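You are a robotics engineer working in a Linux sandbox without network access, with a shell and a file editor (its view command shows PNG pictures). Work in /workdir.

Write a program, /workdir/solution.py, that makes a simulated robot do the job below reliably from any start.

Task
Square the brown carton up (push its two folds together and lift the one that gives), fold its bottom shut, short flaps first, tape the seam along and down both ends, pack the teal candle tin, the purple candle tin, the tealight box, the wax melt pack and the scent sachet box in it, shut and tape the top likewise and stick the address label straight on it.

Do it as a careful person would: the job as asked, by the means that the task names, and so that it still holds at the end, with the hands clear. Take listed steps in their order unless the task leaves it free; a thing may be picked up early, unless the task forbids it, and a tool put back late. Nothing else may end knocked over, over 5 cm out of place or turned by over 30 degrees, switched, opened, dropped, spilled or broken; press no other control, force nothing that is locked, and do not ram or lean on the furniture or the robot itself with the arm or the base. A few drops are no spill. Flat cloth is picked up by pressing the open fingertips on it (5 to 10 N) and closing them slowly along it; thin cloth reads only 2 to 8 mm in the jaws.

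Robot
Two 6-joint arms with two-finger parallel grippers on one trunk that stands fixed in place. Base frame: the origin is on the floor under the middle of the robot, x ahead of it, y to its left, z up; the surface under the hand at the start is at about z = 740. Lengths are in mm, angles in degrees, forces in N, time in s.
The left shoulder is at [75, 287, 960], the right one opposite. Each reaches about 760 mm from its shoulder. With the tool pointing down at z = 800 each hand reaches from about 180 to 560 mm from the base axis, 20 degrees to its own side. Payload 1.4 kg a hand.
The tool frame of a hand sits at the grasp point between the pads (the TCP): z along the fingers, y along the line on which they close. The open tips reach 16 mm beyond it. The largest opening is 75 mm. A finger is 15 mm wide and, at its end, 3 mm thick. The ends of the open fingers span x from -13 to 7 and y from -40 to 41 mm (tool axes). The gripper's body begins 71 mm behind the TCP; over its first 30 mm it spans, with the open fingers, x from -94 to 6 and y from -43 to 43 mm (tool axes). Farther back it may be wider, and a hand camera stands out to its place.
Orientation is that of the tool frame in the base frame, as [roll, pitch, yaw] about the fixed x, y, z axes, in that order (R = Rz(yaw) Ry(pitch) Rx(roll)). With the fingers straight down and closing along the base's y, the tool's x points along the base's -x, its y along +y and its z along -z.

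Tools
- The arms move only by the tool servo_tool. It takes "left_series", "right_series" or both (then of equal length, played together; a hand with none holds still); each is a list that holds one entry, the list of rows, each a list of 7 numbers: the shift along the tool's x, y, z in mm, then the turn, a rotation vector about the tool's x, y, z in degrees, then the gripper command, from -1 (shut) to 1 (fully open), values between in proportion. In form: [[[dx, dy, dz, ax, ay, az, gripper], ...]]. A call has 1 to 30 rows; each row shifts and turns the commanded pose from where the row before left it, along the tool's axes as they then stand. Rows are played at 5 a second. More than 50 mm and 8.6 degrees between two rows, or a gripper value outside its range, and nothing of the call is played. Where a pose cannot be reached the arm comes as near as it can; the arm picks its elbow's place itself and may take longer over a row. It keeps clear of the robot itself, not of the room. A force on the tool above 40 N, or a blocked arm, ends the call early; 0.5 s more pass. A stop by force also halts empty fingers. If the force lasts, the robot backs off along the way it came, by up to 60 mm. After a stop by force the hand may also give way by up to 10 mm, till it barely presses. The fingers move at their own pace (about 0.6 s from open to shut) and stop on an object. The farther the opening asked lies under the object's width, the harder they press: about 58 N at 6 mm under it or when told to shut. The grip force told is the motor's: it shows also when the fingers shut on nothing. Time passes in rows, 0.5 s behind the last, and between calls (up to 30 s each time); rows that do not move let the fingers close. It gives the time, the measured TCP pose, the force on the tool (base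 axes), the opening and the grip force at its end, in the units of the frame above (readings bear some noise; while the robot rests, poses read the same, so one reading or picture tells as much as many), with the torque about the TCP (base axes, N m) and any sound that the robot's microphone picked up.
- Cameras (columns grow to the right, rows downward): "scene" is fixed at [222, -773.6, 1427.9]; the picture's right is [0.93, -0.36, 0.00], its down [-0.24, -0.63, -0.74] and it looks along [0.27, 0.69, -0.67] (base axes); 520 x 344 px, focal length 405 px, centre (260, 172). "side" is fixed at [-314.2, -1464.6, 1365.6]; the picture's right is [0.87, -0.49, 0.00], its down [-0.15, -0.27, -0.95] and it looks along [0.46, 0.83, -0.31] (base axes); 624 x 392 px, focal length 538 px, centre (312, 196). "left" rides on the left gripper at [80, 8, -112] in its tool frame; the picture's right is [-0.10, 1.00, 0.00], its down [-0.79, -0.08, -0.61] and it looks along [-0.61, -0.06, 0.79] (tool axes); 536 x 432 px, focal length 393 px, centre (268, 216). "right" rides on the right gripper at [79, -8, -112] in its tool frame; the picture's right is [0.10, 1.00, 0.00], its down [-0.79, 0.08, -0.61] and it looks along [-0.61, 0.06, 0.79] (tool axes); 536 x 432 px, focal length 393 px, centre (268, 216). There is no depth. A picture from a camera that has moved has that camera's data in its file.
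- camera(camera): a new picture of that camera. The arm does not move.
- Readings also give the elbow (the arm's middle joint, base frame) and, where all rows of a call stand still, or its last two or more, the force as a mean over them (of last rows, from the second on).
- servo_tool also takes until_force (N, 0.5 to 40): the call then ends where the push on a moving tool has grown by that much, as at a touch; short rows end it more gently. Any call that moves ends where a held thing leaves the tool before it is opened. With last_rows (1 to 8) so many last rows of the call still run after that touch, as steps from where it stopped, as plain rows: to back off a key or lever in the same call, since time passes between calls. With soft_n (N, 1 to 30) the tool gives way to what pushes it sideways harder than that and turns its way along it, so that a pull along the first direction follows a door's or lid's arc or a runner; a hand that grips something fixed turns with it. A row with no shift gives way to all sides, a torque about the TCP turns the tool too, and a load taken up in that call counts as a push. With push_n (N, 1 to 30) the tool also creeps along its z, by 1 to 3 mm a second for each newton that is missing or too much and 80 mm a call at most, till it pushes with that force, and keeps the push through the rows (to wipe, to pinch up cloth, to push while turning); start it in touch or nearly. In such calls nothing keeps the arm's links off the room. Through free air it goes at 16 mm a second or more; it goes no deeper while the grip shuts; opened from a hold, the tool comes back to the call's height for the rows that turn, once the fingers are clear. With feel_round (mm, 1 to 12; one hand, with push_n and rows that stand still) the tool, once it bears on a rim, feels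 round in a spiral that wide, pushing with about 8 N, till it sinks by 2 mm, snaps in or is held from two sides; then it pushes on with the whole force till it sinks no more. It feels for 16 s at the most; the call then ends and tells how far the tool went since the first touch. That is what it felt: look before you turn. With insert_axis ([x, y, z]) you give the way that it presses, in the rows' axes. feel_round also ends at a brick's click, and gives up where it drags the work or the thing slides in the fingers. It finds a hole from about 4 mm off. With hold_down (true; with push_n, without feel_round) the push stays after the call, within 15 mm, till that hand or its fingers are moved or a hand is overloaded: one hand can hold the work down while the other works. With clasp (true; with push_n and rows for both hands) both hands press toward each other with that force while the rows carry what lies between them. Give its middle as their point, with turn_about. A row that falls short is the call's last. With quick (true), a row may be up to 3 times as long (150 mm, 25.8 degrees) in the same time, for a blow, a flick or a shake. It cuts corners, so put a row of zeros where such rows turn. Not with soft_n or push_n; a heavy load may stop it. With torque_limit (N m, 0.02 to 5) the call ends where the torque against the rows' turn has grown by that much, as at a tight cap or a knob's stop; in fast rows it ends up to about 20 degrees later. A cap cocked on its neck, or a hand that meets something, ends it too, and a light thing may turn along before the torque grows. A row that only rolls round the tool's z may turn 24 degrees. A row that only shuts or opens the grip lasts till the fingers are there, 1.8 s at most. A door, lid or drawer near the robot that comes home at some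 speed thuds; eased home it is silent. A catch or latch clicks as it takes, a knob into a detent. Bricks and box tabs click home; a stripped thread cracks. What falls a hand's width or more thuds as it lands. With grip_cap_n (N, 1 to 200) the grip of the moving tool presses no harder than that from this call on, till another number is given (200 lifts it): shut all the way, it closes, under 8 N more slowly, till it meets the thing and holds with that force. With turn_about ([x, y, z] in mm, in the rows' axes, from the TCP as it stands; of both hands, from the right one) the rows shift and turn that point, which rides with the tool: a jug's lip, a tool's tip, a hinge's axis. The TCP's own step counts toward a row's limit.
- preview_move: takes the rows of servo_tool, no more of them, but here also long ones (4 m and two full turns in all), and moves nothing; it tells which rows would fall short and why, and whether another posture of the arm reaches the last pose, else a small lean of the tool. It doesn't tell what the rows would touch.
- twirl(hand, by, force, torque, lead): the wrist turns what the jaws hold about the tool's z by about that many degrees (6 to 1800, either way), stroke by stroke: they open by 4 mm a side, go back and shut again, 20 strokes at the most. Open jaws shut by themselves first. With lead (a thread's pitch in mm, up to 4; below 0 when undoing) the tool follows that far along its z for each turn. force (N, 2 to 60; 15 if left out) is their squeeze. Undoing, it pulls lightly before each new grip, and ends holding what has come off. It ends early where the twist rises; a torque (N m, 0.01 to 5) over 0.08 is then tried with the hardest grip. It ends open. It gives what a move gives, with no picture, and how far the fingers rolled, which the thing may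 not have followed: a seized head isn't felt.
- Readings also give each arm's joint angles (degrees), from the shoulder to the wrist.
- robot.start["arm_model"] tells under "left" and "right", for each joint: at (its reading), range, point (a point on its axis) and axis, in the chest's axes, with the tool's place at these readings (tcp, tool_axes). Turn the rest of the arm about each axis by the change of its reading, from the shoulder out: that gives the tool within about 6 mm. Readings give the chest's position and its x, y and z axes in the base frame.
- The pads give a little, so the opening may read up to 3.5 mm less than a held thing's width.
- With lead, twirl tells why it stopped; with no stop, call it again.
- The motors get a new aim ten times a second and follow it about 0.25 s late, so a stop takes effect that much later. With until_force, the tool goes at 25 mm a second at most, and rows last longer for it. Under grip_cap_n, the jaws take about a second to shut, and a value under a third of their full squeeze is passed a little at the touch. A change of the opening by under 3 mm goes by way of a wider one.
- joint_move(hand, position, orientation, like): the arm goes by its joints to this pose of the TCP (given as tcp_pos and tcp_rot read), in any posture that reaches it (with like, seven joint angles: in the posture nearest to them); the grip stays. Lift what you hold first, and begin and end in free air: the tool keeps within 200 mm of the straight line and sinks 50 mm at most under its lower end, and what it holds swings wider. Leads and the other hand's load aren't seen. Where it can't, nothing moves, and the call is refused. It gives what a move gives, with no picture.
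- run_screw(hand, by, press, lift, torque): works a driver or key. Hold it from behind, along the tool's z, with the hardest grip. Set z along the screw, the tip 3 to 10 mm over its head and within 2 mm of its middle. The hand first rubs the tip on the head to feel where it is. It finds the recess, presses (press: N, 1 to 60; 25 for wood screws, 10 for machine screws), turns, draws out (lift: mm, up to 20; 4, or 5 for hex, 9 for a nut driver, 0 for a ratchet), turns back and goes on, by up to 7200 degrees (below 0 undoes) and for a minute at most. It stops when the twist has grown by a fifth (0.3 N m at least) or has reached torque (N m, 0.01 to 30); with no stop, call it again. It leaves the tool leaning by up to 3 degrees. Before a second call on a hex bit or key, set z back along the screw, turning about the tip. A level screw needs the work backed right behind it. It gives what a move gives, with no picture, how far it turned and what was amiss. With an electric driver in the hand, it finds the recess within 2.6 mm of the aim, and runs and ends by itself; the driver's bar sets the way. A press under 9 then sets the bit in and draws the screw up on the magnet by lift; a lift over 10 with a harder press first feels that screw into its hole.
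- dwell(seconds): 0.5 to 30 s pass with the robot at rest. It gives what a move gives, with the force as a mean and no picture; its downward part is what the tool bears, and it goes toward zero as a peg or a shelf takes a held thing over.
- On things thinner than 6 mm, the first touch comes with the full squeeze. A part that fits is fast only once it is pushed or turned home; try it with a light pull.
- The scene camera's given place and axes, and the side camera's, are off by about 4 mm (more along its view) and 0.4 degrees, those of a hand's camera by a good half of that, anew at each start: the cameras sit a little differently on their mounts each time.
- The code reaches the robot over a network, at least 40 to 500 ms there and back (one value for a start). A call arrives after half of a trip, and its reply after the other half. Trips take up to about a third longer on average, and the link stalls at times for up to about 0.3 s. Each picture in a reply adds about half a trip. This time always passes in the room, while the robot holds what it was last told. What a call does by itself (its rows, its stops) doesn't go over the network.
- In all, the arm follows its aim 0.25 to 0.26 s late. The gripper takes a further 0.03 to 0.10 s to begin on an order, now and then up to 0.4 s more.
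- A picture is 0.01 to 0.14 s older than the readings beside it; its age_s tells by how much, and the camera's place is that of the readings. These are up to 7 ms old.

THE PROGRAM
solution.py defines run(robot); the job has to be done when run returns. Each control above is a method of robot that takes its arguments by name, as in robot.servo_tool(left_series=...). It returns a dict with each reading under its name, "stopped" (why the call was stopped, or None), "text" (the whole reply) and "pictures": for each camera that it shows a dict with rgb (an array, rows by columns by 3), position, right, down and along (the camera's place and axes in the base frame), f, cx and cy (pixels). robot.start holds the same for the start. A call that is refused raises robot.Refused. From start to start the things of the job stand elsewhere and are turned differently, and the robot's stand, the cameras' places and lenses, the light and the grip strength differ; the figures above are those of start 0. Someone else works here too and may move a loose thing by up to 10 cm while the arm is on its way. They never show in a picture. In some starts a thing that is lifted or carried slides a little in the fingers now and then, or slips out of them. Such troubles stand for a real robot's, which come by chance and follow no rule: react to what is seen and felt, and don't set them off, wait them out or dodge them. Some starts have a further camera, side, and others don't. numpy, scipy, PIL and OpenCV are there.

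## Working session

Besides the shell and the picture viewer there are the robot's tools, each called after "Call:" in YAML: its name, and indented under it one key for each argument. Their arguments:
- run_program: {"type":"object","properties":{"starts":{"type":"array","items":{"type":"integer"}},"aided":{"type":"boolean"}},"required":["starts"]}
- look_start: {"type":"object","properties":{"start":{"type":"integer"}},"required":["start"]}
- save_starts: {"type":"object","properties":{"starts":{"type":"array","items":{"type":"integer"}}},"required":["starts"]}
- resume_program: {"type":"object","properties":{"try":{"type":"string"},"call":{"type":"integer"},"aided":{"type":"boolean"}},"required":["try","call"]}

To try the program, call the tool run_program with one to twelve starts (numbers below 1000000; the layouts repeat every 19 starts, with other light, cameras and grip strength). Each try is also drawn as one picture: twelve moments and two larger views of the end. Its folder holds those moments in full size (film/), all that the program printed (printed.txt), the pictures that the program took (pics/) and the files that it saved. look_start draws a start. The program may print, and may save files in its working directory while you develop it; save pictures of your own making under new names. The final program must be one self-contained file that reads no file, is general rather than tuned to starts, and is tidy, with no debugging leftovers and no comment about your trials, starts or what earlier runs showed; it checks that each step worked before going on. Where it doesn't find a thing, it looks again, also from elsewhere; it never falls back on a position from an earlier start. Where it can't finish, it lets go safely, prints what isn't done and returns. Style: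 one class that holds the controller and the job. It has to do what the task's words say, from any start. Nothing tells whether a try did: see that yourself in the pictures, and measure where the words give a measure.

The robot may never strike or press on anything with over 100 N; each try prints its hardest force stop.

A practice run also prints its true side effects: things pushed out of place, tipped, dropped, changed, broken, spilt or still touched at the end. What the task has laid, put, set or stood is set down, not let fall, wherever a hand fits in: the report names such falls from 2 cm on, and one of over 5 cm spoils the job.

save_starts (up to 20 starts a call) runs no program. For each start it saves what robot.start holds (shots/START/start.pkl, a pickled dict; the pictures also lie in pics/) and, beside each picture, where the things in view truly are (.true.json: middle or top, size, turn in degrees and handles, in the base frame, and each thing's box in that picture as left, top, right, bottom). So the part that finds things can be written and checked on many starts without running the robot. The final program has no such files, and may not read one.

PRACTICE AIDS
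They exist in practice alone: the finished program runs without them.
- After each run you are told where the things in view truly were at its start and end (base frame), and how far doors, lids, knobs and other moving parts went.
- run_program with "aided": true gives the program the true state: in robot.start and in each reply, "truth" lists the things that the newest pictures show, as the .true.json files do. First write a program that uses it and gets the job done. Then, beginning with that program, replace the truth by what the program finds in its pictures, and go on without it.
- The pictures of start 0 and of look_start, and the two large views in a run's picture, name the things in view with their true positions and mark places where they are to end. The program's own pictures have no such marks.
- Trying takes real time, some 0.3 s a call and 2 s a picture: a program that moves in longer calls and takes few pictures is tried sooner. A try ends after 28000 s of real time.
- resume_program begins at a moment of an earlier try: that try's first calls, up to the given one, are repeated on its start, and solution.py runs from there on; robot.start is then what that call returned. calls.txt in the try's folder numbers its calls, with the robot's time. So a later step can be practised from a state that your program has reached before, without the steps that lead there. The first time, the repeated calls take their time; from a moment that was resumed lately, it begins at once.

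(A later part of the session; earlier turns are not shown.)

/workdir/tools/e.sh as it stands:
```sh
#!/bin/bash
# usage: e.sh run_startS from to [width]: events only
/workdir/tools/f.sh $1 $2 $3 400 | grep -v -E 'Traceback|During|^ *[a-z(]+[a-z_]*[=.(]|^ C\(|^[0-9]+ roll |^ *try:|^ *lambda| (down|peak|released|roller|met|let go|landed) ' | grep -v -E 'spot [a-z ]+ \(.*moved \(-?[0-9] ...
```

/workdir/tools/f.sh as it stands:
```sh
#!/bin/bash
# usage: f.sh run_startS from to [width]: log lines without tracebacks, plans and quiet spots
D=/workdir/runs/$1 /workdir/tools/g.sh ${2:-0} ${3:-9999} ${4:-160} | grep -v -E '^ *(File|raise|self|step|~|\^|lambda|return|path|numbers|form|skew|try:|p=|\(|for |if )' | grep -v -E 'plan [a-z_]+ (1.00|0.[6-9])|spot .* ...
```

Call:
run_program:
  starts: [96,97,98,99,100,102,103,104,105,106,107,110]
  aided: true

```text
start 96: the program ran to its end; ended at 1976 s after 1158 calls; force stops 1, the hardest at 55 N; side effects: none; picture: runs/114_start96/film.png
truly, at the start (base frame, mm): brown carton middle [377.0, -168.0, 742.0], turned -69.0 degrees; candle tin middle [433.0, 64.0, 759.0], turned -116.0 degrees; brown carton inside top [336.0, -184.0, 818.0], turned -69.0 degrees; candle tin middle [584.0, 137.0, 759.0], turned -112.0 degrees; tealight box middle [344.0, 69.0, 758.0], turned -67.0 degrees; wax melt pack middle [256.0, 222.0, 752.0], turned -105.0 degrees; scent sachet box middle [466.0, 188.0, 751.0], turned -145.0 degrees; address label middle [553.0, -14.0, 815.0], turned -120.0 degrees; brown carton left bottom flap middle [287.0, -170.0, 748.0], turned to 0.0 degrees (shut 90.0, open 0.0); brown carton left wall middle [367.0, -140.0, 748.0], turned to 2.0 degrees (shut 90.0, open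 0.0); brown carton front bottom flap middle [294.0, -199.0, 742.0], turned to 0.0 degrees (shut 90.0, open 0.0); brown carton left top flap middle [446.0, -110.0, 748.0], turned to 0.0 degrees (shut 90.0, open 0.0); brown carton back bottom flap middle [347.0, -340.0, 751.0], turned to 0.0 degrees (shut 90.0, open 0.0); brown carton back wall middle [430.0, -308.0, 751.0], turned to 178.0 degrees (shut 90.0, open 0.0); brown carton front top flap middle [461.0, -137.0, 742.0], turned to 0.0 degrees (shut 90.0, open 0.0); brown carton right bottom flap middle [362.0, -366.0, 744.0], turned to -0.0 degrees (shut 90.0, open 0.0)
truly, at the end (base frame, mm): brown carton middle [483.0, -196.0, 792.0], turned -65.0 degrees; candle tin middle [425.0, -178.0, 766.0], turned 7.0 degrees; brown carton inside top [413.0, -228.0, 748.0], turned -65.0 degrees; candle tin middle [461.0, -229.0, 765.0], turned -61.0 degrees; tealight box middle [394.0, -249.0, 765.0], turned -65.0 degrees; wax melt pack middle [377.0, -219.0, 795.0], turned 114.0 degrees; scent sachet box middle [432.0, -195.0, 796.0], turned -66.0 degrees; address label middle [431.0, -176.0, 845.0], turned -155.0 degrees
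truly, parts that move: brown carton left bottom flap turns from 90 (shut) to 0 (open) degrees: 0 at the start, 0 to 157.8 on the way, 89.7 at the end; brown carton left wall turns from 90 (shut) to 0 (open) degrees: 2 at the start, 2 to 135 on the way, 88.5 at the end; brown carton front bottom flap turns from 90 (shut) to 0 (open) degrees: 0 at the start, 0 to 90.5 on the way, 90 at the end; brown carton left top flap turns from 90 (shut) to 0 (open) degrees: 0 at the start, 0 to 107.8 on the way, 90 at the end; brown carton back bottom flap turns from 90 (shut) to 0 (open) degrees: 0 at the start, -14.7 to 90.6 on the way, 90 at the end; brown carton back wall turns from 90 (shut) to 0 (open) degrees: 178 at the start, 45 to 178 on the way, 91.5 at the end; brown carton front top flap turns from 90 (shut) to 0 (open) degrees: 0 at the start, -1.3 to 90.3 on the way, 90.3 at the end; brown carton right bottom flap turns from 90 (shut) to 0 (open) degrees: -0 at the start, -0.2 to 166.3 on the way, 89.7 at the end
The job is done.

start 97: the program ran to its end; ended at 476 s after 278 calls; force stops 0; side effects: none; picture: runs/114_start97/film.png
truly, at the start (base frame, mm): candle tin middle [361.0, 0.0, 759.0], turned -98.0 degrees; brown carton inside top [278.0, -225.0, 818.0], turned -90.0 degrees; candle tin middle [392.0, 83.0, 759.0], turned 67.0 degrees; tealight box middle [497.0, -110.0, 758.0], turned -101.0 degrees; wax melt pack middle [379.0, 208.0, 752.0], turned -154.0 degrees; scent sachet box middle [230.0, 93.0, 751.0], turned 160.0 degrees; address label middle [466.0, 10.0, 815.0], turned -90.0 degrees; brown carton left wall middle [323.0, -195.0, 748.0], turned to 2.0 degrees (shut 90.0, open 0.0); brown carton left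 top flap middle [408.0, -195.0, 748.0], turned to 0.0 degrees (shut 90.0, open 0.0); brown carton left bottom flap middle [238.0, -195.0, 748.0], turned to 0.0 degrees (shut 90.0, open 0.0); brown carton front top flap middle [412.0, -225.0, 742.0], turned to 0.0 degrees (shut 90.0, open 0.0); brown carton back wall middle [323.0, -375.0, 751.0], turned to 178.0 degrees (shut 90.0, open 0.0); brown carton back top flap middle [412.0, -375.0, 751.0], turned to 0.0 degrees (shut 90.0, open 0.0); brown carton back bottom flap middle [234.0, -375.0, 751.0], turned to 0.0 degrees (shut 90.0, open 0.0); brown carton right wall middle [323.0, -405.0, 744.0], turned to 2.0 degrees (shut 90.0, open 0.0); brown carton right top flap middle [408.0, -405.0, 744.0], turned to -0.0 degrees (shut 90.0, open 0.0)
truly, at the end (base frame, mm): candle tin middle [177.0, 36.0, 759.0], turned -34.0 degrees; candle tin middle [415.0, 123.0, 759.0], turned 63.0 degrees; tealight box middle [535.0, -383.0, 758.0], turned -173.0 degrees; wax melt pack middle [379.0, 208.0, 752.0], turned -154.0 degrees; scent sachet box middle [238.0, 152.0, 751.0], turned 153.0 degrees; address label middle [466.0, 10.0, 815.0], turned -90.0 degrees; red tape gun middle [357.0, -626.0, 769.0], turned 10.0 degrees; brown carton back bottom flap middle [270.0, -323.0, 751.0], turned to 0.3 degrees (shut 90.0, open 0.0); brown carton right bottom flap middle [299.0, -332.0, 744.0], turned to 0.1 degrees (shut 90.0, open 0.0); brown carton left bottom flap middle [109.0, -242.0, 748.0], turned to 0.0 degrees (shut 90.0, open 0.0); brown carton back wall middle [308.0, -243.0, 751.0], turned to 178.0 degrees (shut 90.0, open 0.0); brown carton right wall middle [335.0, -256.0, 744.0], turned to 2.0 degrees (shut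 90.0, open 0.0); brown carton left wall middle [145.0, -166.0, 748.0], turned to 2.0 degrees (shut 90.0, open 0.0)
truly, parts that move: brown carton left wall turns from 90 (shut) to 0 (open) degrees: 2 at the start, 2 to 2 on the way, 2 at the end; brown carton left top flap turns from 90 (shut) to 0 (open) degrees: 0 at the start, 0 to 0 on the way, 0 at the end; brown carton left bottom flap turns from 90 (shut) to 0 (open) degrees: 0 at the start, 0 to 0 on the way, 0 at the end; brown carton front top flap turns from 90 (shut) to 0 (open) degrees: 0 at the start, 0 to 0.2 on the way, 0.2 at the end; brown carton back wall turns from 90 (shut) to 0 (open) degrees: 178 at the start, 178 to 178 on the way, 178 at the end; brown carton back top flap turns from 90 (shut) to 0 (open) degrees: 0 at the start, 0 to 0 on the way, 0 at the end; brown carton back bottom flap turns from 90 (shut) to 0 (open) degrees: 0 at the start, 0 to 0.4 on the way, 0.3 at the end; brown carton right wall turns from 90 (shut) to 0 (open) degrees: 2 at the start, 2 to 2 on the way, 2 at the end
Gave up: the carton is not to be found. Not done: square the carton; upend it; fold the bottom's short flaps and far flap; fold the bottom's near flap; tape the bottom; stand the carton upright; pack the teal candle tin; pack the purple candle tin; pack the tealight box; pack the wax melt pack; pack the scent sachet box; fold the top's short flaps and near flap; fold the top's far flap; tape the top; lay the label on; press it down straight; put the tape gun back

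start 98: the program ran to its end; ended at 1756 s after 898 calls; force stops 0; side effects: none; picture: runs/114_start98/film.png
truly, at the start (base frame, mm): brown carton middle [335.0, -197.0, 742.0], turned -103.0 degrees; candle tin middle [203.0, 81.0, 759.0], turned -15.0 degrees; brown carton inside top [292.0, -186.0, 818.0], turned -103.0 degrees; candle tin middle [323.0, 153.0, 759.0], turned 108.0 degrees; tealight box middle [321.0, 30.0, 758.0], turned 119.0 degrees; wax melt pack middle [260.0, 268.0, 752.0], turned -99.0 degrees; scent sachet box middle [470.0, 159.0, 751.0], turned -96.0 degrees; address label middle [408.0, 43.0, 815.0], turned -88.0 degrees; label feeder middle [441.0, 44.0, 777.0], turned -88.0 degrees; brown carton left bottom flap middle [260.0, -148.0, 748.0], turned to 0.0 degrees (shut 90.0, open 0.0); brown carton front bottom flap middle [249.0, -176.0, 742.0], turned to 0.0 degrees (shut 90.0, open 0.0); brown carton left wall middle [342.0, -167.0, 748.0], turned to 2.0 degrees (shut 90.0, open 0.0); brown carton back bottom flap middle [214.0, -322.0, 751.0], turned to 0.0 degrees (shut 90.0, open 0.0); brown carton left top flap middle [425.0, -187.0, 748.0], turned to 0.0 degrees (shut 90.0, open 0.0); brown carton back wall middle [301.0, -342.0, 751.0], turned to 178.0 degrees (shut 90.0, open 0.0); brown carton front top flap middle [422.0, -217.0, 742.0], turned to 0.0 degrees (shut 90.0, open 0.0)
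truly, at the end (base frame, mm): brown carton middle [496.0, -200.0, 792.0], turned -67.0 degrees; candle tin middle [452.0, -185.0, 766.0], turned -111.0 degrees; brown carton inside top [426.0, -231.0, 748.0], turned -67.0 degrees; candle tin middle [473.0, -235.0, 765.0], turned 53.0 degrees; tealight box middle [401.0, -235.0, 765.0], turned 114.0 degrees; wax melt pack middle [395.0, -219.0, 795.0], turned 111.0 degrees; scent sachet box middle [451.0, -202.0, 795.0], turned -66.0 degrees; address label middle [444.0, -180.0, 845.0], turned -159.0 degrees; red tape gun middle [375.0, -595.0, 769.0], turned 14.0 degrees
truly, parts that move: brown carton left bottom flap turns from 90 (shut) to 0 (open) degrees: 0 at the start, -0.3 to 160.4 on the way, 89.7 at the end; brown carton front bottom flap turns from 90 (shut) to 0 (open) degrees: 0 at the start, 0 to 90.5 on the way, 90 at the end; brown carton left wall turns from 90 (shut) to 0 (open) degrees: 2 at the start, 2 to 135 on the way, 89.1 at the end; brown carton back bottom flap turns from 90 (shut) to 0 (open) degrees: 0 at the start, -14.9 to 90.4 on the way, 90 at the end; brown carton left top flap turns from 90 (shut) to 0 (open) degrees: 0 at the start, 0 to 110.1 on the way, 89.9 at the end; brown carton back wall turns from 90 (shut) to 0 (open) degrees: 178 at the start, 45 to 178 on the way, 90.9 at the end; brown carton front top flap turns from 90 (shut) to 0 (open) degrees: 0 at the start, -13.9 to 90.3 on the way, 90.2 at the end; brown carton right bottom flap turns from 90 (shut) to 0 (open) degrees: -0 at the start, -0.7 to 154.4 on the way, 89.7 at the end
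The job is done.

start 99: the program ran to its end; ended at 1744 s after 896 calls; force stops 0; side effects: none; picture: runs/114_start99/film.png
truly, at the start (base frame, mm): brown carton middle [402.0, -135.0, 742.0], turned -83.0 degrees; candle tin middle [601.0, 313.0, 759.0], turned -75.0 degrees; brown carton inside top [358.0, -141.0, 818.0], turned -83.0 degrees; candle tin middle [682.0, -23.0, 759.0], turned -91.0 degrees; tealight box middle [471.0, 39.0, 758.0], turned -153.0 degrees; wax melt pack middle [498.0, 150.0, 752.0], turned 86.0 degrees; scent sachet box middle [598.0, 215.0, 751.0], turned 3.0 degrees; address label middle [616.0, 110.0, 815.0], turned -90.0 degrees; brown carton left bottom flap middle [314.0, -116.0, 748.0], turned to 0.0 degrees (shut 90.0, open 0.0); brown carton front bottom flap middle [314.0, -146.0, 742.0], turned to 0.0 degrees (shut 90.0, open 0.0); brown carton left wall middle [399.0, -105.0, 748.0], turned to 2.0 degrees (shut 90.0, open 0.0); brown carton back bottom flap middle [333.0, -295.0, 751.0], turned to 0.0 degrees (shut 90.0, open 0.0); brown carton left top flap middle [483.0, -94.0, 748.0], turned to 0.0 degrees (shut 90.0, open 0.0); brown carton back wall middle [421.0, -284.0, 751.0], turned to 178.0 degrees (shut 90.0, open 0.0); brown carton front top flap middle [490.0, -124.0, 742.0], turned to 0.0 degrees (shut 90.0, open 0.0); brown carton right bottom flap middle [341.0, -324.0, 744.0], turned to -0.0 degrees (shut 90.0, open 0.0)
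truly, at the end (base frame, mm): brown carton middle [504.0, -164.0, 792.0], turned -63.0 degrees; candle tin middle [455.0, -145.0, 766.0], turned -14.0 degrees; brown carton inside top [435.0, -199.0, 748.0], turned -63.0 degrees; candle tin middle [487.0, -196.0, 765.0], turned -82.0 degrees; tealight box middle [411.0, -207.0, 765.0], turned 116.0 degrees; wax melt pack middle [401.0, -182.0, 795.0], turned -66.0 degrees; scent sachet box middle [454.0, -161.0, 796.0], turned 118.0 degrees; address label middle [449.0, -141.0, 845.0], turned -152.0 degrees
truly, parts that move: brown carton left bottom flap turns from 90 (shut) to 0 (open) degrees: 0 at the start, 0 to 163.5 on the way, 89.7 at the end; brown carton front bottom flap turns from 90 (shut) to 0 (open) degrees: 0 at the start, -0.4 to 90.5 on the way, 90 at the end; brown carton left wall turns from 90 (shut) to 0 (open) degrees: 2 at the start, 2 to 135 on the way, 88.5 at the end; brown carton back bottom flap turns from 90 (shut) to 0 (open) degrees: 0 at the start, -13.8 to 90.4 on the way, 90 at the end; brown carton left top flap turns from 90 (shut) to 0 (open) degrees: 0 at the start, -1.4 to 107.4 on the way, 90 at the end; brown carton back wall turns from 90 (shut) to 0 (open) degrees: 178 at the start, 45 to 178 on the way, 91.5 at the end; brown carton front top flap turns from 90 (shut) to 0 (open) degrees: 0 at the start, -13.9 to 90.3 on the way, 90.3 at the end; brown carton right bottom flap turns from 90 (shut) to 0 (open) degrees: -0 at the start, -0 to 150 on the way, 89.7 at the end
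The job is done.

start 100: the program ran to its end; ended at 1869 s after 982 calls; force stops 0; side effects: none; picture: runs/114_start100/film.png
truly, at the start (base frame, mm): brown carton middle [457.0, -281.0, 742.0], turned -65.0 degrees; candle tin middle [479.0, -50.0, 759.0], turned -138.0 degrees; brown carton inside top [417.0, -299.0, 818.0], turned -65.0 degrees; candle tin middle [374.0, 222.0, 759.0], turned 138.0 degrees; tealight box middle [380.0, -17.0, 758.0], turned 123.0 degrees; wax melt pack middle [415.0, 96.0, 752.0], turned -93.0 degrees; scent sachet box middle [516.0, 105.0, 751.0], turned 50.0 degrees; address label middle [603.0, 8.0, 815.0], turned -93.0 degrees; brown carton left bottom flap middle [367.0, -289.0, 748.0], turned to 0.0 degrees (shut 90.0, open 0.0); brown carton front bottom flap middle [376.0, -318.0, 742.0], turned to 0.0 degrees (shut 90.0, open 0.0); brown carton left wall middle [445.0, -254.0, 748.0], turned to 2.0 degrees (shut 90.0, open 0.0); brown carton left top flap middle [522.0, -218.0, 748.0], turned to 0.0 degrees (shut 90.0, open 0.0); brown carton front top flap middle [538.0, -244.0, 742.0], turned to 0.0 degrees (shut 90.0, open 0.0); brown carton back bottom flap middle [438.0, -454.0, 751.0], turned to 0.0 degrees (shut 90.0, open 0.0); brown carton back wall middle [519.0, -417.0, 751.0], turned to 178.0 degrees (shut 90.0, open 0.0); brown carton right bottom flap middle [455.0, -480.0, 744.0], turned to -0.0 degrees (shut 90.0, open 0.0)
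truly, at the end (base frame, mm): brown carton middle [503.0, -153.0, 792.0], turned -60.0 degrees; candle tin middle [453.0, -141.0, 766.0], turned -24.0 degrees; brown carton inside top [437.0, -191.0, 748.0], turned -60.0 degrees; candle tin middle [487.0, -183.0, 765.0], turned 98.0 degrees; tealight box middle [416.0, -206.0, 765.0], turned 119.0 degrees; wax melt pack middle [407.0, -181.0, 795.0], turned 121.0 degrees; scent sachet box middle [453.0, -162.0, 805.0], turned -58.0 degrees; address label middle [441.0, -148.0, 845.0], turned -152.0 degrees
truly, parts that move: brown carton left bottom flap turns from 90 (shut) to 0 (open) degrees: 0 at the start, 0 to 158.6 on the way, 89.7 at the end; brown carton front bottom flap turns from 90 (shut) to 0 (open) degrees: 0 at the start, -2.7 to 90.5 on the way, 90 at the end; brown carton left wall turns from 90 (shut) to 0 (open) degrees: 2 at the start, 2 to 135 on the way, 88.7 at the end; brown carton left top flap turns from 90 (shut) to 0 (open) degrees: 0 at the start, 0 to 97.5 on the way, 90 at the end; brown carton front top flap turns from 90 (shut) to 0 (open) degrees: 0 at the start, -13.7 to 90.3 on the way, 90.3 at the end; brown carton back bottom flap turns from 90 (shut) to 0 (open) degrees: 0 at the start, -13 to 90.5 on the way, 90 at the end; brown carton back wall turns from 90 (shut) to 0 (open) degrees: 178 at the start, 45 to 178 on the way, 91.3 at the end; brown carton right bottom flap turns from 90 (shut) to 0 (open) degrees: -0 at the start, -0 to 156.8 on the way, 89.7 at the end
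The job is done.

start 102: the program ran to its end; ended at 2356 s after 1162 calls; force stops 4, the hardest at 41 N; side effects: none; picture: runs/114_start102/film.png
truly, at the start (base frame, mm): candle tin middle [579.0, 43.0, 759.0], turned 100.0 degrees; brown carton inside top [461.0, -271.0, 818.0], turned -72.0 degrees; candle tin middle [469.0, 71.0, 759.0], turned -118.0 degrees; tealight box middle [492.0, -45.0, 758.0], turned -58.0 degrees; wax melt pack middle [751.0, 139.0, 752.0], turned -56.0 degrees; scent sachet box middle [617.0, 195.0, 751.0], turned -44.0 degrees; address label middle [691.0, -37.0, 815.0], turned -66.0 degrees; brown carton left bottom flap middle [413.0, -255.0, 748.0], turned to 0.0 degrees (shut 90.0, open 0.0); brown carton front bottom flap middle [419.0, -285.0, 742.0], turned to 0.0 degrees (shut 90.0, open 0.0); brown carton left wall middle [494.0, -228.0, 748.0], turned to 2.0 degrees (shut 90.0, open 0.0); brown carton back bottom flap middle [466.0, -427.0, 751.0], turned to 0.0 degrees (shut 90.0, open 0.0); brown carton left top flap middle [575.0, -202.0, 748.0], turned to 0.0 degrees (shut 90.0, open 0.0); brown carton front top flap middle [588.0, -229.0, 742.0], turned to 0.0 degrees (shut 90.0, open 0.0); brown carton right bottom flap middle [479.0, -455.0, 744.0], turned to -0.0 degrees (shut 90.0, open 0.0); brown carton back wall middle [551.0, -399.0, 751.0], turned to 178.0 degrees (shut 90.0, open 0.0); brown carton right wall middle [560.0, -428.0, 744.0], turned to 2.0 degrees (shut 90.0, open 0.0)
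truly, at the end (base frame, mm): brown carton middle [522.0, -172.0, 792.0], turned -68.0 degrees; candle tin middle [473.0, -153.0, 766.0], turned -167.0 degrees; brown carton inside top [451.0, -201.0, 748.0], turned -68.0 degrees; candle tin middle [502.0, -199.0, 765.0], turned 159.0 degrees; tealight box middle [426.0, -208.0, 765.0], turned -68.0 degrees; wax melt pack middle [424.0, -195.0, 806.0], turned 111.0 degrees; scent sachet box middle [480.0, -176.0, 796.0], turned 110.0 degrees; address label middle [691.0, -37.0, 815.0], turned -66.0 degrees; red tape gun middle [423.0, -601.0, 769.0], turned 33.0 degrees; brown carton right wall middle [492.0, -301.0, 792.0], turned to 88.8 degrees (shut 90.0, open 0.0); brown carton right top flap middle [477.0, -266.0, 840.0], turned to 88.0 degrees (shut 90.0, open 0.0); brown carton right bottom flap middle [477.0, -266.0, 745.0], turned to 89.7 degrees (shut 90.0, open 0.0); brown carton back wall middle [381.0, -233.0, 792.0], turned to 91.2 degrees (shut 90.0, open 0.0); brown carton back top flap middle [409.0, -221.0, 866.0], turned to 53.2 degrees (shut 90.0, open 0.0); brown carton back bottom flap middle [416.0, -218.0, 742.0], turned to 90.0 degrees (shut 90.0, open 0.0)
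truly, parts that move: brown carton left bottom flap turns from 90 (shut) to 0 (open) degrees: 0 at the start, 0 to 159.6 on the way, 89.7 at the end; brown carton front bottom flap turns from 90 (shut) to 0 (open) degrees: 0 at the start, 0 to 90.5 on the way, 90 at the end; brown carton left wall turns from 90 (shut) to 0 (open) degrees: 2 at the start, 2 to 135 on the way, 88.8 at the end; brown carton back bottom flap turns from 90 (shut) to 0 (open) degrees: 0 at the start, -13.2 to 90.5 on the way, 90 at the end; brown carton left top flap turns from 90 (shut) to 0 (open) degrees: 0 at the start, 0 to 96.4 on the way, 88 at the end; brown carton front top flap turns from 90 (shut) to 0 (open) degrees: 0 at the start, -14.2 to 89.7 on the way, 51.9 at the end; brown carton right bottom flap turns from 90 (shut) to 0 (open) degrees: -0 at the start, -0 to 157.5 on the way, 89.7 at the end; brown carton back wall turns from 90 (shut) to 0 (open) degrees: 178 at the start, 45 to 178 on the way, 91.2 at the end
CAPPED

start 103: the program ran to its end; ended at 1304 s after 789 calls; force stops 0; side effects: none; picture: runs/114_start103/film.png
truly, at the start (base frame, mm): brown carton middle [474.0, -159.0, 742.0], turned -96.0 degrees; candle tin middle [335.0, 19.0, 759.0], turned 11.0 degrees; brown carton inside top [429.0, -154.0, 818.0], turned -96.0 degrees; candle tin middle [444.0, 324.0, 759.0], turned 39.0 degrees; tealight box middle [452.0, 130.0, 758.0], turned -43.0 degrees; wax melt pack middle [630.0, 243.0, 752.0], turned -130.0 degrees; scent sachet box middle [510.0, 219.0, 751.0], turned -8.0 degrees; address label middle [600.0, 91.0, 815.0], turned -116.0 degrees; brown carton left bottom flap middle [393.0, -120.0, 748.0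], turned to 0.0 degrees (shut 90.0, open 0.0); brown carton front bottom flap middle [385.0, -149.0, 742.0], turned to 0.0 degrees (shut 90.0, open 0.0); brown carton left wall middle [477.0, -129.0, 748.0], turned to 2.0 degrees (shut 90.0, open 0.0); brown carton back bottom flap middle [369.0, -298.0, 751.0], turned to 0.0 degrees (shut 90.0, open 0.0); brown carton back wall middle [457.0, -308.0, 751.0], turned to 178.0 degrees (shut 90.0, open 0.0); brown carton left top flap middle [561.0, -138.0, 748.0], turned to 0.0 degrees (shut 90.0, open 0.0); brown carton front top flap middle [562.0, -169.0, 742.0], turned to 0.0 degrees (shut 90.0, open 0.0); brown carton back top flap middle [546.0, -318.0, 751.0], turned to 0.0 degrees (shut 90.0, open 0.0)
truly, at the end (base frame, mm): brown carton middle [334.0, -194.0, 866.0], turned -56.0 degrees; candle tin middle [336.0, 41.0, 759.0], turned 7.0 degrees; brown carton inside top [397.0, -151.0, 911.0], turned -56.0 degrees; candle tin middle [444.0, 324.0, 759.0], turned 39.0 degrees; tealight box middle [392.0, 181.0, 758.0], turned -5.0 degrees; wax melt pack middle [630.0, 243.0, 752.0], turned -130.0 degrees; scent sachet box middle [510.0, 219.0, 751.0], turned -8.0 degrees; address label middle [600.0, 91.0, 815.0], turned -116.0 degrees
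truly, parts that move: brown carton left bottom flap turns from 90 (shut) to 0 (open) degrees: 0 at the start, 0 to 157.4 on the way, 95.4 at the end; brown carton front bottom flap turns from 90 (shut) to 0 (open) degrees: 0 at the start, 0 to 90.5 on the way, 53.4 at the end; brown carton left wall turns from 90 (shut) to 0 (open) degrees: 2 at the start, 2 to 135 on the way, 87.4 at the end; brown carton back bottom flap turns from 90 (shut) to 0 (open) degrees: 0 at the start, -12.8 to 90.4 on the way, 53.3 at the end; brown carton back wall turns from 90 (shut) to 0 (open) degrees: 178 at the start, 45 to 178 on the way, 92.6 at the end; brown carton left top flap turns from 90 (shut) to 0 (open) degrees: 0 at the start, 0 to 0 on the way, -0 at the end; brown carton front top flap turns from 90 (shut) to 0 (open) degrees: 0 at the start, -0.7 to 1.4 on the way, 1.3 at the end; brown carton back top flap turns from 90 (shut) to 0 (open) degrees: 0 at the start, -1.3 to 2.5 on the way, 0.8 at the end
Gave up: the tape gun is not to be found. Not done: tape the bottom; stand the carton upright; pack the teal candle tin; pack the purple candle tin; pack the tealight box; pack the wax melt pack; pack the scent sachet box; fold the top's short flaps and near flap; fold the top's far flap; tape the top; lay the label on; press it down straight; put the tape gun back

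start 104: the program ran to its end; ended at 1231 s after 675 calls; force stops 0; side effects: none; picture: runs/114_start104/film.png
truly, at the start (base frame, mm): brown carton middle [330.0, -148.0, 742.0], turned -85.0 degrees; candle tin middle [482.0, 55.0, 759.0], turned 5.0 degrees; brown carton inside top [286.0, -152.0, 818.0], turned -85.0 degrees; candle tin middle [619.0, -39.0, 759.0], turned 9.0 degrees; tealight box middle [387.0, 107.0, 758.0], turned 85.0 degrees; wax melt pack middle [412.0, 223.0, 752.0], turned 83.0 degrees; scent sachet box middle [398.0, 337.0, 751.0], turned -169.0 degrees; address label middle [586.0, 162.0, 815.0], turned -98.0 degrees; brown carton left wall middle [327.0, -118.0, 748.0], turned to 2.0 degrees (shut 90.0, open 0.0); brown carton left top flap middle [412.0, -110.0, 748.0], turned to 0.0 degrees (shut 90.0, open 0.0); brown carton front top flap middle [419.0, -140.0, 742.0], turned to 0.0 degrees (shut 90.0, open 0.0); brown carton back wall middle [344.0, -297.0, 751.0], turned to 178.0 degrees (shut 90.0, open 0.0); brown carton left bottom flap middle [243.0, -126.0, 748.0], turned to 0.0 degrees (shut 90.0, open 0.0); brown carton front bottom flap middle [242.0, -157.0, 742.0], turned to 0.0 degrees (shut 90.0, open 0.0); brown carton back top flap middle [433.0, -289.0, 751.0], turned to 0.0 degrees (shut 90.0, open 0.0); brown carton right wall middle [347.0, -327.0, 744.0], turned to 2.0 degrees (shut 90.0, open 0.0)
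truly, at the end (base frame, mm): brown carton middle [460.0, -108.0, 792.0], turned -56.0 degrees; candle tin middle [410.0, -100.0, 766.0], turned -176.0 degrees; brown carton inside top [396.0, -151.0, 748.0], turned -56.0 degrees; candle tin middle [436.0, -148.0, 765.0], turned -54.0 degrees; tealight box middle [361.0, 62.0, 758.0], turned 141.0 degrees; wax melt pack middle [412.0, 223.0, 752.0], turned 83.0 degrees; scent sachet box middle [398.0, 337.0, 751.0], turned -169.0 degrees; address label middle [586.0, 162.0, 815.0], turned -98.0 degrees
truly, parts that move: brown carton left wall turns from 90 (shut) to 0 (open) degrees: 2 at the start, 2 to 135 on the way, 87.5 at the end; brown carton left top flap turns from 90 (shut) to 0 (open) degrees: 0 at the start, -6 to 0.9 on the way, -1 at the end; brown carton front top flap turns from 90 (shut) to 0 (open) degrees: 0 at the start, -14.7 to 4.2 on the way, -1.4 at the end; brown carton back wall turns from 90 (shut) to 0 (open) degrees: 178 at the start, 45 to 178 on the way, 92.5 at the end; brown carton left bottom flap turns from 90 (shut) to 0 (open) degrees: 0 at the start, 0 to 159.4 on the way, 89.9 at the end; brown carton front bottom flap turns from 90 (shut) to 0 (open) degrees: 0 at the start, 0 to 90.4 on the way, 90.2 at the end; brown carton back top flap turns from 90 (shut) to 0 (open) degrees: 0 at the start, 0 to 15.5 on the way, 2.1 at the end; brown carton right wall turns from 90 (shut) to 0 (open) degrees: 2 at the start, 2 to 135 on the way, 87.5 at the end
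Gave up: the tealight box does not go into the carton. Not done: pack the tealight box; pack the wax melt pack; pack the scent sachet box; fold the top's short flaps and near flap; fold the top's far flap; tape the top; lay the label on; press it down straight; put the tape gun back

start 105: the program ran to its end; ended at 2028 s after 944 calls; force stops 0; side effects: none; picture: runs/114_start105/film.png
truly, at the start (base frame, mm): brown carton middle [483.0, -95.0, 742.0], turned -92.0 degrees; candle tin middle [380.0, 279.0, 759.0], turned 80.0 degrees; brown carton inside top [439.0, -94.0, 818.0], turned -92.0 degrees; candle tin middle [555.0, 394.0, 759.0], turned 2.0 degrees; tealight box middle [473.0, 100.0, 758.0], turned 103.0 degrees; wax melt pack middle [559.0, 201.0, 752.0], turned 87.0 degrees; scent sachet box middle [386.0, 169.0, 751.0], turned -153.0 degrees; address label middle [655.0, 173.0, 815.0], turned -121.0 degrees; brown carton left bottom flap middle [400.0, -62.0, 748.0], turned to 0.0 degrees (shut 90.0, open 0.0); brown carton front bottom flap middle [394.0, -92.0, 742.0], turned to 0.0 degrees (shut 90.0, open 0.0); brown carton back bottom flap middle [388.0, -241.0, 751.0], turned to 0.0 degrees (shut 90.0, open 0.0); brown carton left wall middle [484.0, -65.0, 748.0], turned to 2.0 degrees (shut 90.0, open 0.0); brown carton right bottom flap middle [391.0, -272.0, 744.0], turned to -0.0 degrees (shut 90.0, open 0.0); brown carton back wall middle [477.0, -245.0, 751.0], turned to 178.0 degrees (shut 90.0, open 0.0); brown carton right wall middle [476.0, -275.0, 744.0], turned to 2.0 degrees (shut 90.0, open 0.0); brown carton left top flap middle [569.0, -69.0, 748.0], turned to 0.0 degrees (shut 90.0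, open 0.0)
truly, at the end (base frame, mm): brown carton middle [506.0, -161.0, 792.0], turned -61.0 degrees; candle tin middle [461.0, -154.0, 766.0], turned -172.0 degrees; brown carton inside top [439.0, -198.0, 748.0], turned -61.0 degrees; candle tin middle [488.0, -202.0, 766.0], turned -82.0 degrees; tealight box middle [418.0, -209.0, 765.0], turned 121.0 degrees; wax melt pack middle [408.0, -188.0, 795.0], turned -62.0 degrees; scent sachet box middle [462.0, -164.0, 795.0], turned -60.0 degrees; address label middle [385.0, -186.0, 845.0], turned -151.0 degrees
truly, parts that move: brown carton left bottom flap turns from 90 (shut) to 0 (open) degrees: 0 at the start, 0 to 159.3 on the way, 89.7 at the end; brown carton front bottom flap turns from 90 (shut) to 0 (open) degrees: 0 at the start, 0 to 90.5 on the way, 90 at the end; brown carton back bottom flap turns from 90 (shut) to 0 (open) degrees: 0 at the start, -13.4 to 90.5 on the way, 90 at the end; brown carton left wall turns from 90 (shut) to 0 (open) degrees: 2 at the start, 2 to 135 on the way, 88.9 at the end; brown carton right bottom flap turns from 90 (shut) to 0 (open) degrees: -0 at the start, -0 to 157.8 on the way, 89.7 at the end; brown carton back wall turns from 90 (shut) to 0 (open) degrees: 178 at the start, 45 to 178 on the way, 91.1 at the end; brown carton right wall turns from 90 (shut) to 0 (open) degrees: 2 at the start, 2 to 89 on the way, 88.9 at the end; brown carton left top flap turns from 90 (shut) to 0 (open) degrees: 0 at the start, 0 to 93.5 on the way, 89.9 at the end
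The job is done.

start 106: the program ran to its end; ended at 1204 s after 660 calls; force stops 0; side effects: none; picture: runs/114_start106/film.png
truly, at the start (base frame, mm): candle tin middle [301.0, 254.0, 759.0], turned 69.0 degrees; brown carton inside top [431.0, -132.0, 818.0], turned -123.0 degrees; candle tin middle [277.0, 49.0, 759.0], turned 20.0 degrees; tealight box middle [432.0, 309.0, 758.0], turned -101.0 degrees; wax melt pack middle [538.0, 231.0, 752.0], turned -24.0 degrees; scent sachet box middle [255.0, 154.0, 751.0], turned 80.0 degrees; address label middle [516.0, 110.0, 815.0], turned -90.0 degrees; brown carton back bottom flap middle [313.0, -234.0, 751.0], turned to 0.0 degrees (shut 90.0, open 0.0); brown carton front bottom flap middle [394.0, -108.0, 742.0], turned to 0.0 degrees (shut 90.0, open 0.0); brown carton left bottom flap middle [414.0, -85.0, 748.0], turned to 0.0 degrees (shut 90.0, open 0.0); brown carton right bottom flap middle [300.0, -262.0, 744.0], turned to -0.0 degrees (shut 90.0, open 0.0); brown carton back wall middle [387.0, -282.0, 751.0], turned to 178.0 degrees (shut 90.0, open 0.0); brown carton left wall middle [485.0, -131.0, 748.0], turned to 2.0 degrees (shut 90.0, open 0.0); brown carton right wall middle [371.0, -308.0, 744.0], turned to 2.0 degrees (shut 90.0, open 0.0); brown carton back top flap middle [462.0, -331.0, 751.0], turned to 0.0 degrees (shut 90.0, open 0.0); brown carton left top flap middle [556.0, -177.0, 748.0], turned to 0.0 degrees (shut 90.0, open 0.0)
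truly, at the end (base frame, mm): brown carton middle [488.0, -176.0, 792.0], turned -66.0 degrees; candle tin middle [449.0, -161.0, 766.0], turned -145.0 degrees; brown carton inside top [418.0, -208.0, 748.0], turned -66.0 degrees; candle tin middle [465.0, -213.0, 765.0], turned 19.0 degrees; tealight box middle [395.0, -218.0, 765.0], turned 114.0 degrees; wax melt pack middle [384.0, -194.0, 795.0], turned 111.0 degrees; scent sachet box middle [445.0, -178.0, 795.0], turned -64.0 degrees; address label middle [516.0, 110.0, 815.0], turned -90.0 degrees; red tape gun middle [404.0, -528.0, 769.0], turned 11.0 degrees; brown carton back top flap middle [350.0, -245.0, 881.0], turned to -1.5 degrees (shut 90.0, open 0.0)
truly, parts that move: brown carton back bottom flap turns from 90 (shut) to 0 (open) degrees: 0 at the start, -14.1 to 90.3 on the way, 90 at the end; brown carton front bottom flap turns from 90 (shut) to 0 (open) degrees: 0 at the start, -3.1 to 90.4 on the way, 90 at the end; brown carton left bottom flap turns from 90 (shut) to 0 (open) degrees: 0 at the start, 0 to 163.2 on the way, 89.7 at the end; brown carton right bottom flap turns from 90 (shut) to 0 (open) degrees: -0 at the start, -0 to 149 on the way, 89.7 at the end; brown carton back wall turns from 90 (shut) to 0 (open) degrees: 178 at the start, 45 to 178 on the way, 92.5 at the end; brown carton left wall turns from 90 (shut) to 0 (open) degrees: 2 at the start, 2 to 135 on the way, 87.5 at the end; brown carton right wall turns from 90 (shut) to 0 (open) degrees: 2 at the start, 2 to 135 on the way, 87.5 at the end; brown carton back top flap turns from 90 (shut) to 0 (open) degrees: 0 at the start, -1.5 to 4.1 on the way, -1.5 at the end
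Gave up: there is no room for the hands at the carton. Not done: fold the top's short flaps and near flap; fold the top's far flap; tape the top; lay the label on; press it down straight; put the tape gun back

start 107: the program ran to its end; ended at 1733 s after 886 calls; force stops 0; side effects: none; picture: runs/114_start107/film.png
truly, at the start (base frame, mm): candle tin middle [444.0, 102.0, 759.0], turned 40.0 degrees; brown carton inside top [390.0, -63.0, 818.0], turned -102.0 degrees; candle tin middle [323.0, 333.0, 759.0], turned -118.0 degrees; tealight box middle [436.0, 209.0, 758.0], turned 96.0 degrees; wax melt pack middle [335.0, 241.0, 752.0], turned 2.0 degrees; scent sachet box middle [550.0, 281.0, 751.0], turned -16.0 degrees; address label middle [592.0, 104.0, 815.0], turned -90.0 degrees; brown carton front bottom flap middle [346.0, -54.0, 742.0], turned to 0.0 degrees (shut 90.0, open 0.0); brown carton left bottom flap middle [356.0, -25.0, 748.0], turned to 0.0 degrees (shut 90.0, open 0.0); brown carton back bottom flap middle [315.0, -200.0, 751.0], turned to 0.0 degrees (shut 90.0, open 0.0); brown carton right bottom flap middle [312.0, -231.0, 744.0], turned to -0.0 degrees (shut 90.0, open 0.0); brown carton left wall middle [440.0, -43.0, 748.0], turned to 2.0 degrees (shut 90.0, open 0.0); brown carton back wall middle [401.0, -219.0, 751.0], turned to 178.0 degrees (shut 90.0, open 0.0); brown carton right wall middle [395.0, -249.0, 744.0], turned to 2.0 degrees (shut 90.0, open 0.0); brown carton left top flap middle [523.0, -61.0, 748.0], turned to 0.0 degrees (shut 90.0, open 0.0); brown carton front top flap middle [520.0, -91.0, 742.0], turned to 0.0 degrees (shut 90.0, open 0.0)
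truly, at the end (base frame, mm): brown carton middle [507.0, -174.0, 792.0], turned -66.0 degrees; candle tin middle [464.0, -155.0, 766.0], turned 31.0 degrees; brown carton inside top [437.0, -205.0, 748.0], turned -66.0 degrees; tealight box middle [412.0, -211.0, 765.0], turned 110.0 degrees; wax melt pack middle [405.0, -192.0, 795.0], turned 112.0 degrees; scent sachet box middle [460.0, -174.0, 796.0], turned 115.0 degrees; address label middle [455.0, -148.0, 845.0], turned -156.0 degrees
truly, parts that move: brown carton front bottom flap turns from 90 (shut) to 0 (open) degrees: 0 at the start, 0 to 90.8 on the way, 90 at the end; brown carton left bottom flap turns from 90 (shut) to 0 (open) degrees: 0 at the start, 0 to 161 on the way, 89.7 at the end; brown carton back bottom flap turns from 90 (shut) to 0 (open) degrees: 0 at the start, -13.9 to 90.8 on the way, 90 at the end; brown carton right bottom flap turns from 90 (shut) to 0 (open) degrees: -0 at the start, -0 to 153.4 on the way, 89.7 at the end; brown carton left wall turns from 90 (shut) to 0 (open) degrees: 2 at the start, 2 to 135 on the way, 89.8 at the end; brown carton back wall turns from 90 (shut) to 0 (open) degrees: 178 at the start, 45 to 178 on the way, 90.2 at the end; brown carton right wall turns from 90 (shut) to 0 (open) degrees: 2 at the start, 2 to 135 on the way, 89.8 at the end; brown carton left top flap turns from 90 (shut) to 0 (open) degrees: 0 at the start, 0 to 111.2 on the way, 90 at the end
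The job is done.

start 110: the program ran to its end; ended at 2353 s after 1132 calls; force stops 0; side effects: pk gun is still touched; picture: runs/114_start110/film.png
truly, at the start (base frame, mm): candle tin middle [445.0, 243.0, 759.0], turned 143.0 degrees; brown carton inside top [311.0, -197.0, 818.0], turned -61.0 degrees; candle tin middle [330.0, 120.0, 759.0], turned 65.0 degrees; tealight box middle [304.0, 9.0, 758.0], turned 46.0 degrees; wax melt pack middle [543.0, 140.0, 752.0], turned 146.0 degrees; scent sachet box middle [240.0, 149.0, 751.0], turned 168.0 degrees; address label middle [548.0, -41.0, 815.0], turned -88.0 degrees; brown carton left wall middle [336.0, -149.0, 748.0], turned to 2.0 degrees (shut 90.0, open 0.0); brown carton left bottom flap middle [262.0, -190.0, 748.0], turned to 0.0 degrees (shut 90.0, open 0.0); brown carton front bottom flap middle [273.0, -219.0, 742.0], turned to 0.0 degrees (shut 90.0, open 0.0); brown carton left top flap middle [410.0, -108.0, 748.0], turned to 0.0 degrees (shut 90.0, open 0.0); brown carton front top flap middle [428.0, -132.0, 742.0], turned to 0.0 degrees (shut 90.0, open 0.0); brown carton back wall middle [423.0, -306.0, 751.0], turned to 178.0 degrees (shut 90.0, open 0.0); brown carton back bottom flap middle [346.0, -349.0, 751.0], turned to 0.0 degrees (shut 90.0, open 0.0); brown carton back top flap middle [501.0, -263.0, 751.0], turned to 0.0 degrees (shut 90.0, open 0.0); brown carton right bottom flap middle [364.0, -374.0, 744.0], turned to -0.0 degrees (shut 90.0, open 0.0)
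truly, at the end (base frame, mm): brown carton middle [506.0, -188.0, 792.0], turned -67.0 degrees; candle tin middle [457.0, -167.0, 766.0], turned -112.0 degrees; brown carton inside top [435.0, -218.0, 748.0], turned -67.0 degrees; candle tin middle [479.0, -218.0, 765.0], turned 22.0 degrees; tealight box middle [414.0, -228.0, 765.0], turned 115.0 degrees; wax melt pack middle [402.0, -206.0, 795.0], turned -67.0 degrees; scent sachet box middle [457.0, -183.0, 796.0], turned -64.0 degrees; address label middle [548.0, -41.0, 815.0], turned -88.0 degrees; red tape gun middle [513.0, -402.0, 1009.0], turned 113.0 degrees; brown carton left top flap middle [394.0, -122.0, 877.0], turned to -1.5 degrees (shut 90.0, open 0.0); brown carton front top flap middle [482.0, -198.0, 871.0], turned to 42.9 degrees (shut 90.0, open 0.0); brown carton back top flap middle [366.0, -254.0, 881.0], turned to -0.6 degrees (shut 90.0, open 0.0); brown carton left wall middle [395.0, -122.0, 792.0], turned to 87.4 degrees (shut 90.0, open 0.0); brown carton right top flap middle [461.0, -285.0, 843.0], turned to 83.7 degrees (shut 90.0, open 0.0); brown carton back wall middle [366.0, -254.0, 792.0], turned to 92.6 degrees (shut 90.0, open 0.0); brown carton left bottom flap middle [411.0, -157.0, 745.0], turned to 89.7 degrees (shut 90.0, open 0.0)
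truly, parts that move: brown carton left wall turns from 90 (shut) to 0 (open) degrees: 2 at the start, 2 to 135 on the way, 87.4 at the end; brown carton left bottom flap turns from 90 (shut) to 0 (open) degrees: 0 at the start, 0 to 157.2 on the way, 89.7 at the end; brown carton front bottom flap turns from 90 (shut) to 0 (open) degrees: 0 at the start, -5 to 90.5 on the way, 90 at the end; brown carton left top flap turns from 90 (shut) to 0 (open) degrees: 0 at the start, -16.8 to 14.4 on the way, -1.5 at the end; brown carton front top flap turns from 90 (shut) to 0 (open) degrees: 0 at the start, -14.3 to 75.1 on the way, 42.9 at the end; brown carton back wall turns from 90 (shut) to 0 (open) degrees: 178 at the start, 45 to 178 on the way, 92.6 at the end; brown carton back bottom flap turns from 90 (shut) to 0 (open) degrees: 0 at the start, -14 to 90.4 on the way, 90 at the end; brown carton back top flap turns from 90 (shut) to 0 (open) degrees: 0 at the start, -1.5 to 8.7 on the way, -0.6 at the end
CAPPED
```

```bash
cd /workdir; tools/e.sh 114_start97 0 300 170 | head -60; echo ======; grep -n "#####" runs/114_start103/log.txt | cut -c1-50; tools/e.sh 114_start103 340 560 170 | head -60
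```

```text
32 edge 401.23633225653987 0.059 0.002 C(323 -225 742)y-90t0
32 layout 184.0 [ 285. -200. -91.3] [ 422.5 -215. -63.9] [ 425. -212.5 -67. ] [ 239.8 -249.3 -177.2] [474.2 15.6 0.6] [ 384.4 -569.5 -99. ] C(323 -225 742)y-90t0
##### survey call 32 t 65.3
32 plan carrying -1.00 [ 34. -19. -31. -4.] 0.2s
 why left slack -2@1 q[ 33. 85. 15. 65. 59. -63.]; solid -15 label ball -35 moment 1; touched 44 table ball -42 moment 1; gap 437@1
34 spot tealight box (501 -97 79) moved (-8 -11 -1) 1.00 0.67 err (4 13 0)
38 took tealight box 42.5
45 put tealight box [-1.5 0. -6.4]
49 spot tealight box (550 -393 8) moved (15 -3 1) 0.90 0.70 err (15 -10 1)
52 spot scent sachet box (221 110 -20) moved (-18 14 -0) 0.89 0.78 err (-9 17 0)
58 took scent sachet box 39.6 C(323 -225 742)y-90t0
66 put scent sachet box [ 0.9 -0.8 -3.9] C(323 -225 742)y-90t0
79 took teal candle tin 52.7 C(323 -225 742)y-90t0
87 put teal candle tin [ 0.1 0. -4.9] C(323 -225 742)y-90t0
98 took purple candle tin 52.5 C(323 -225 742)y-90t0
107 put purple candle tin [ 0.1 0.2 -4.7] C(323 -225 742)y-90t0
117 spot carton (350 -325 -265) moved (110 -76 -88) 0.58 0.56 err ?
119 spot carton (323 -295 -272) moved (-27 30 -6) 0.77 0.88 err ?
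138 dragged 1 True
 !! 158 left row 14 (row 14: the arm would meet the robot's body; short by 6.0 mm and 3.0 degrees) 
 !! 159 left row 1 (row 1: the arm would meet the robot's body; short by 6.0 mm and 3.0 degrees) 
 !! 160 left row 1 (row 1: the arm would meet the robot's body; short by 6.0 mm and 3.0 degrees) 

170 spot carton (333 -190 -116) moved (48 10 -24) 0.50 0.40 err ?
182 spot carton (327 -194 -115) moved (-6 -4 1) 0.45 0.48 err ?
208 dragged 2 True


======
3:##### survey call 32 t 64.2 wall ser:18/235/64s 
23:##### square call 126 t 177.8 wall ser:86/279/1
33:##### upend call 145 t 221.6 wall ser:16/159/51
42:##### far call 183 t 306.2 wall ser:34/170/77s 
47:##### shut call 200 t 338.1 wall ser:15/71/32s 
344 spot tape gun (492 -388 20) moved (93 211 -14) 0.30 1.27 err (-57 -22 77)
354 spot tape gun (490 -387 18) moved (-2 0 -2) 0.30 1.29 err (-59 -21 75)
359 gun 0.0 C(334 -194 866)y-56t90 G(549 -366 827)t90 fbf=53
 !! 360 left row 5 (row 5: joint 4 at its end (1 is at the shoulder); short by 16.0 mm and 0.0 degrees) 
371 spot tape gun (492 -389 21) moved (1 -1 3) 0.31 1.30 err (-57 -23 78)
381 spot tape gun (492 -390 23) moved (1 -1 2) 0.29 1.27 err (-57 -24 80)
386 gun 0.0 C(334 -194 866)y-56t90 G(549 -366 827)t90 fbf=53
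398 spot tape gun (493 -390 23) moved (0 -0 -0) 0.29 1.26 err (-56 -24 80)
408 spot tape gun (492 -389 22) moved (-0 1 -1) 0.28 1.27 err (-57 -23 79)
413 gun 0.0 C(334 -194 866)y-56t90 G(549 -366 827)t90 fbf=53
423 spot tape gun (493 -389 23) moved (1 -1 1) 0.28 1.25 err (-56 -23 80)
433 spot tape gun (492 -390 23) moved (-1 -1 0) 0.29 1.27 err (-57 -24 80)
438 gun 0.3 C(334 -194 866)y-56t90 G(549 -366 827)t90 fbf=53
448 spot tape gun (493 -390 24) moved (1 -0 1) 0.29 1.28 err (-56 -24 81)
458 spot tape gun (495 -391 26) moved (2 -1 2) 0.28 1.26 err (-54 -25 83)
463 gun 0.0 C(334 -194 866)y-56t90 G(549 -366 827)t90 fbf=53
473 spot tape gun (493 -391 25) moved (-1 1 -1) 0.28 1.27 err (-56 -25 82)
483 spot tape gun (494 -391 26) moved (1 -0 0) 0.28 1.25 err (-55 -25 83)
488 gun 0.0 C(334 -194 866)y-56t90 G(549 -366 827)t90 fbf=53
532 spot tape gun (493 -390 23) moved (-2 1 -2) 0.29 1.27 err (-56 -24 80)
539 gun 0.0 C(334 -194 866)y-56t90 G(549 -366 827)t90 fbf=53
549 spot tape gun (492 -390 23) moved (-0 -0 -0) 0.29 1.28 err (-57 -24 80)
```

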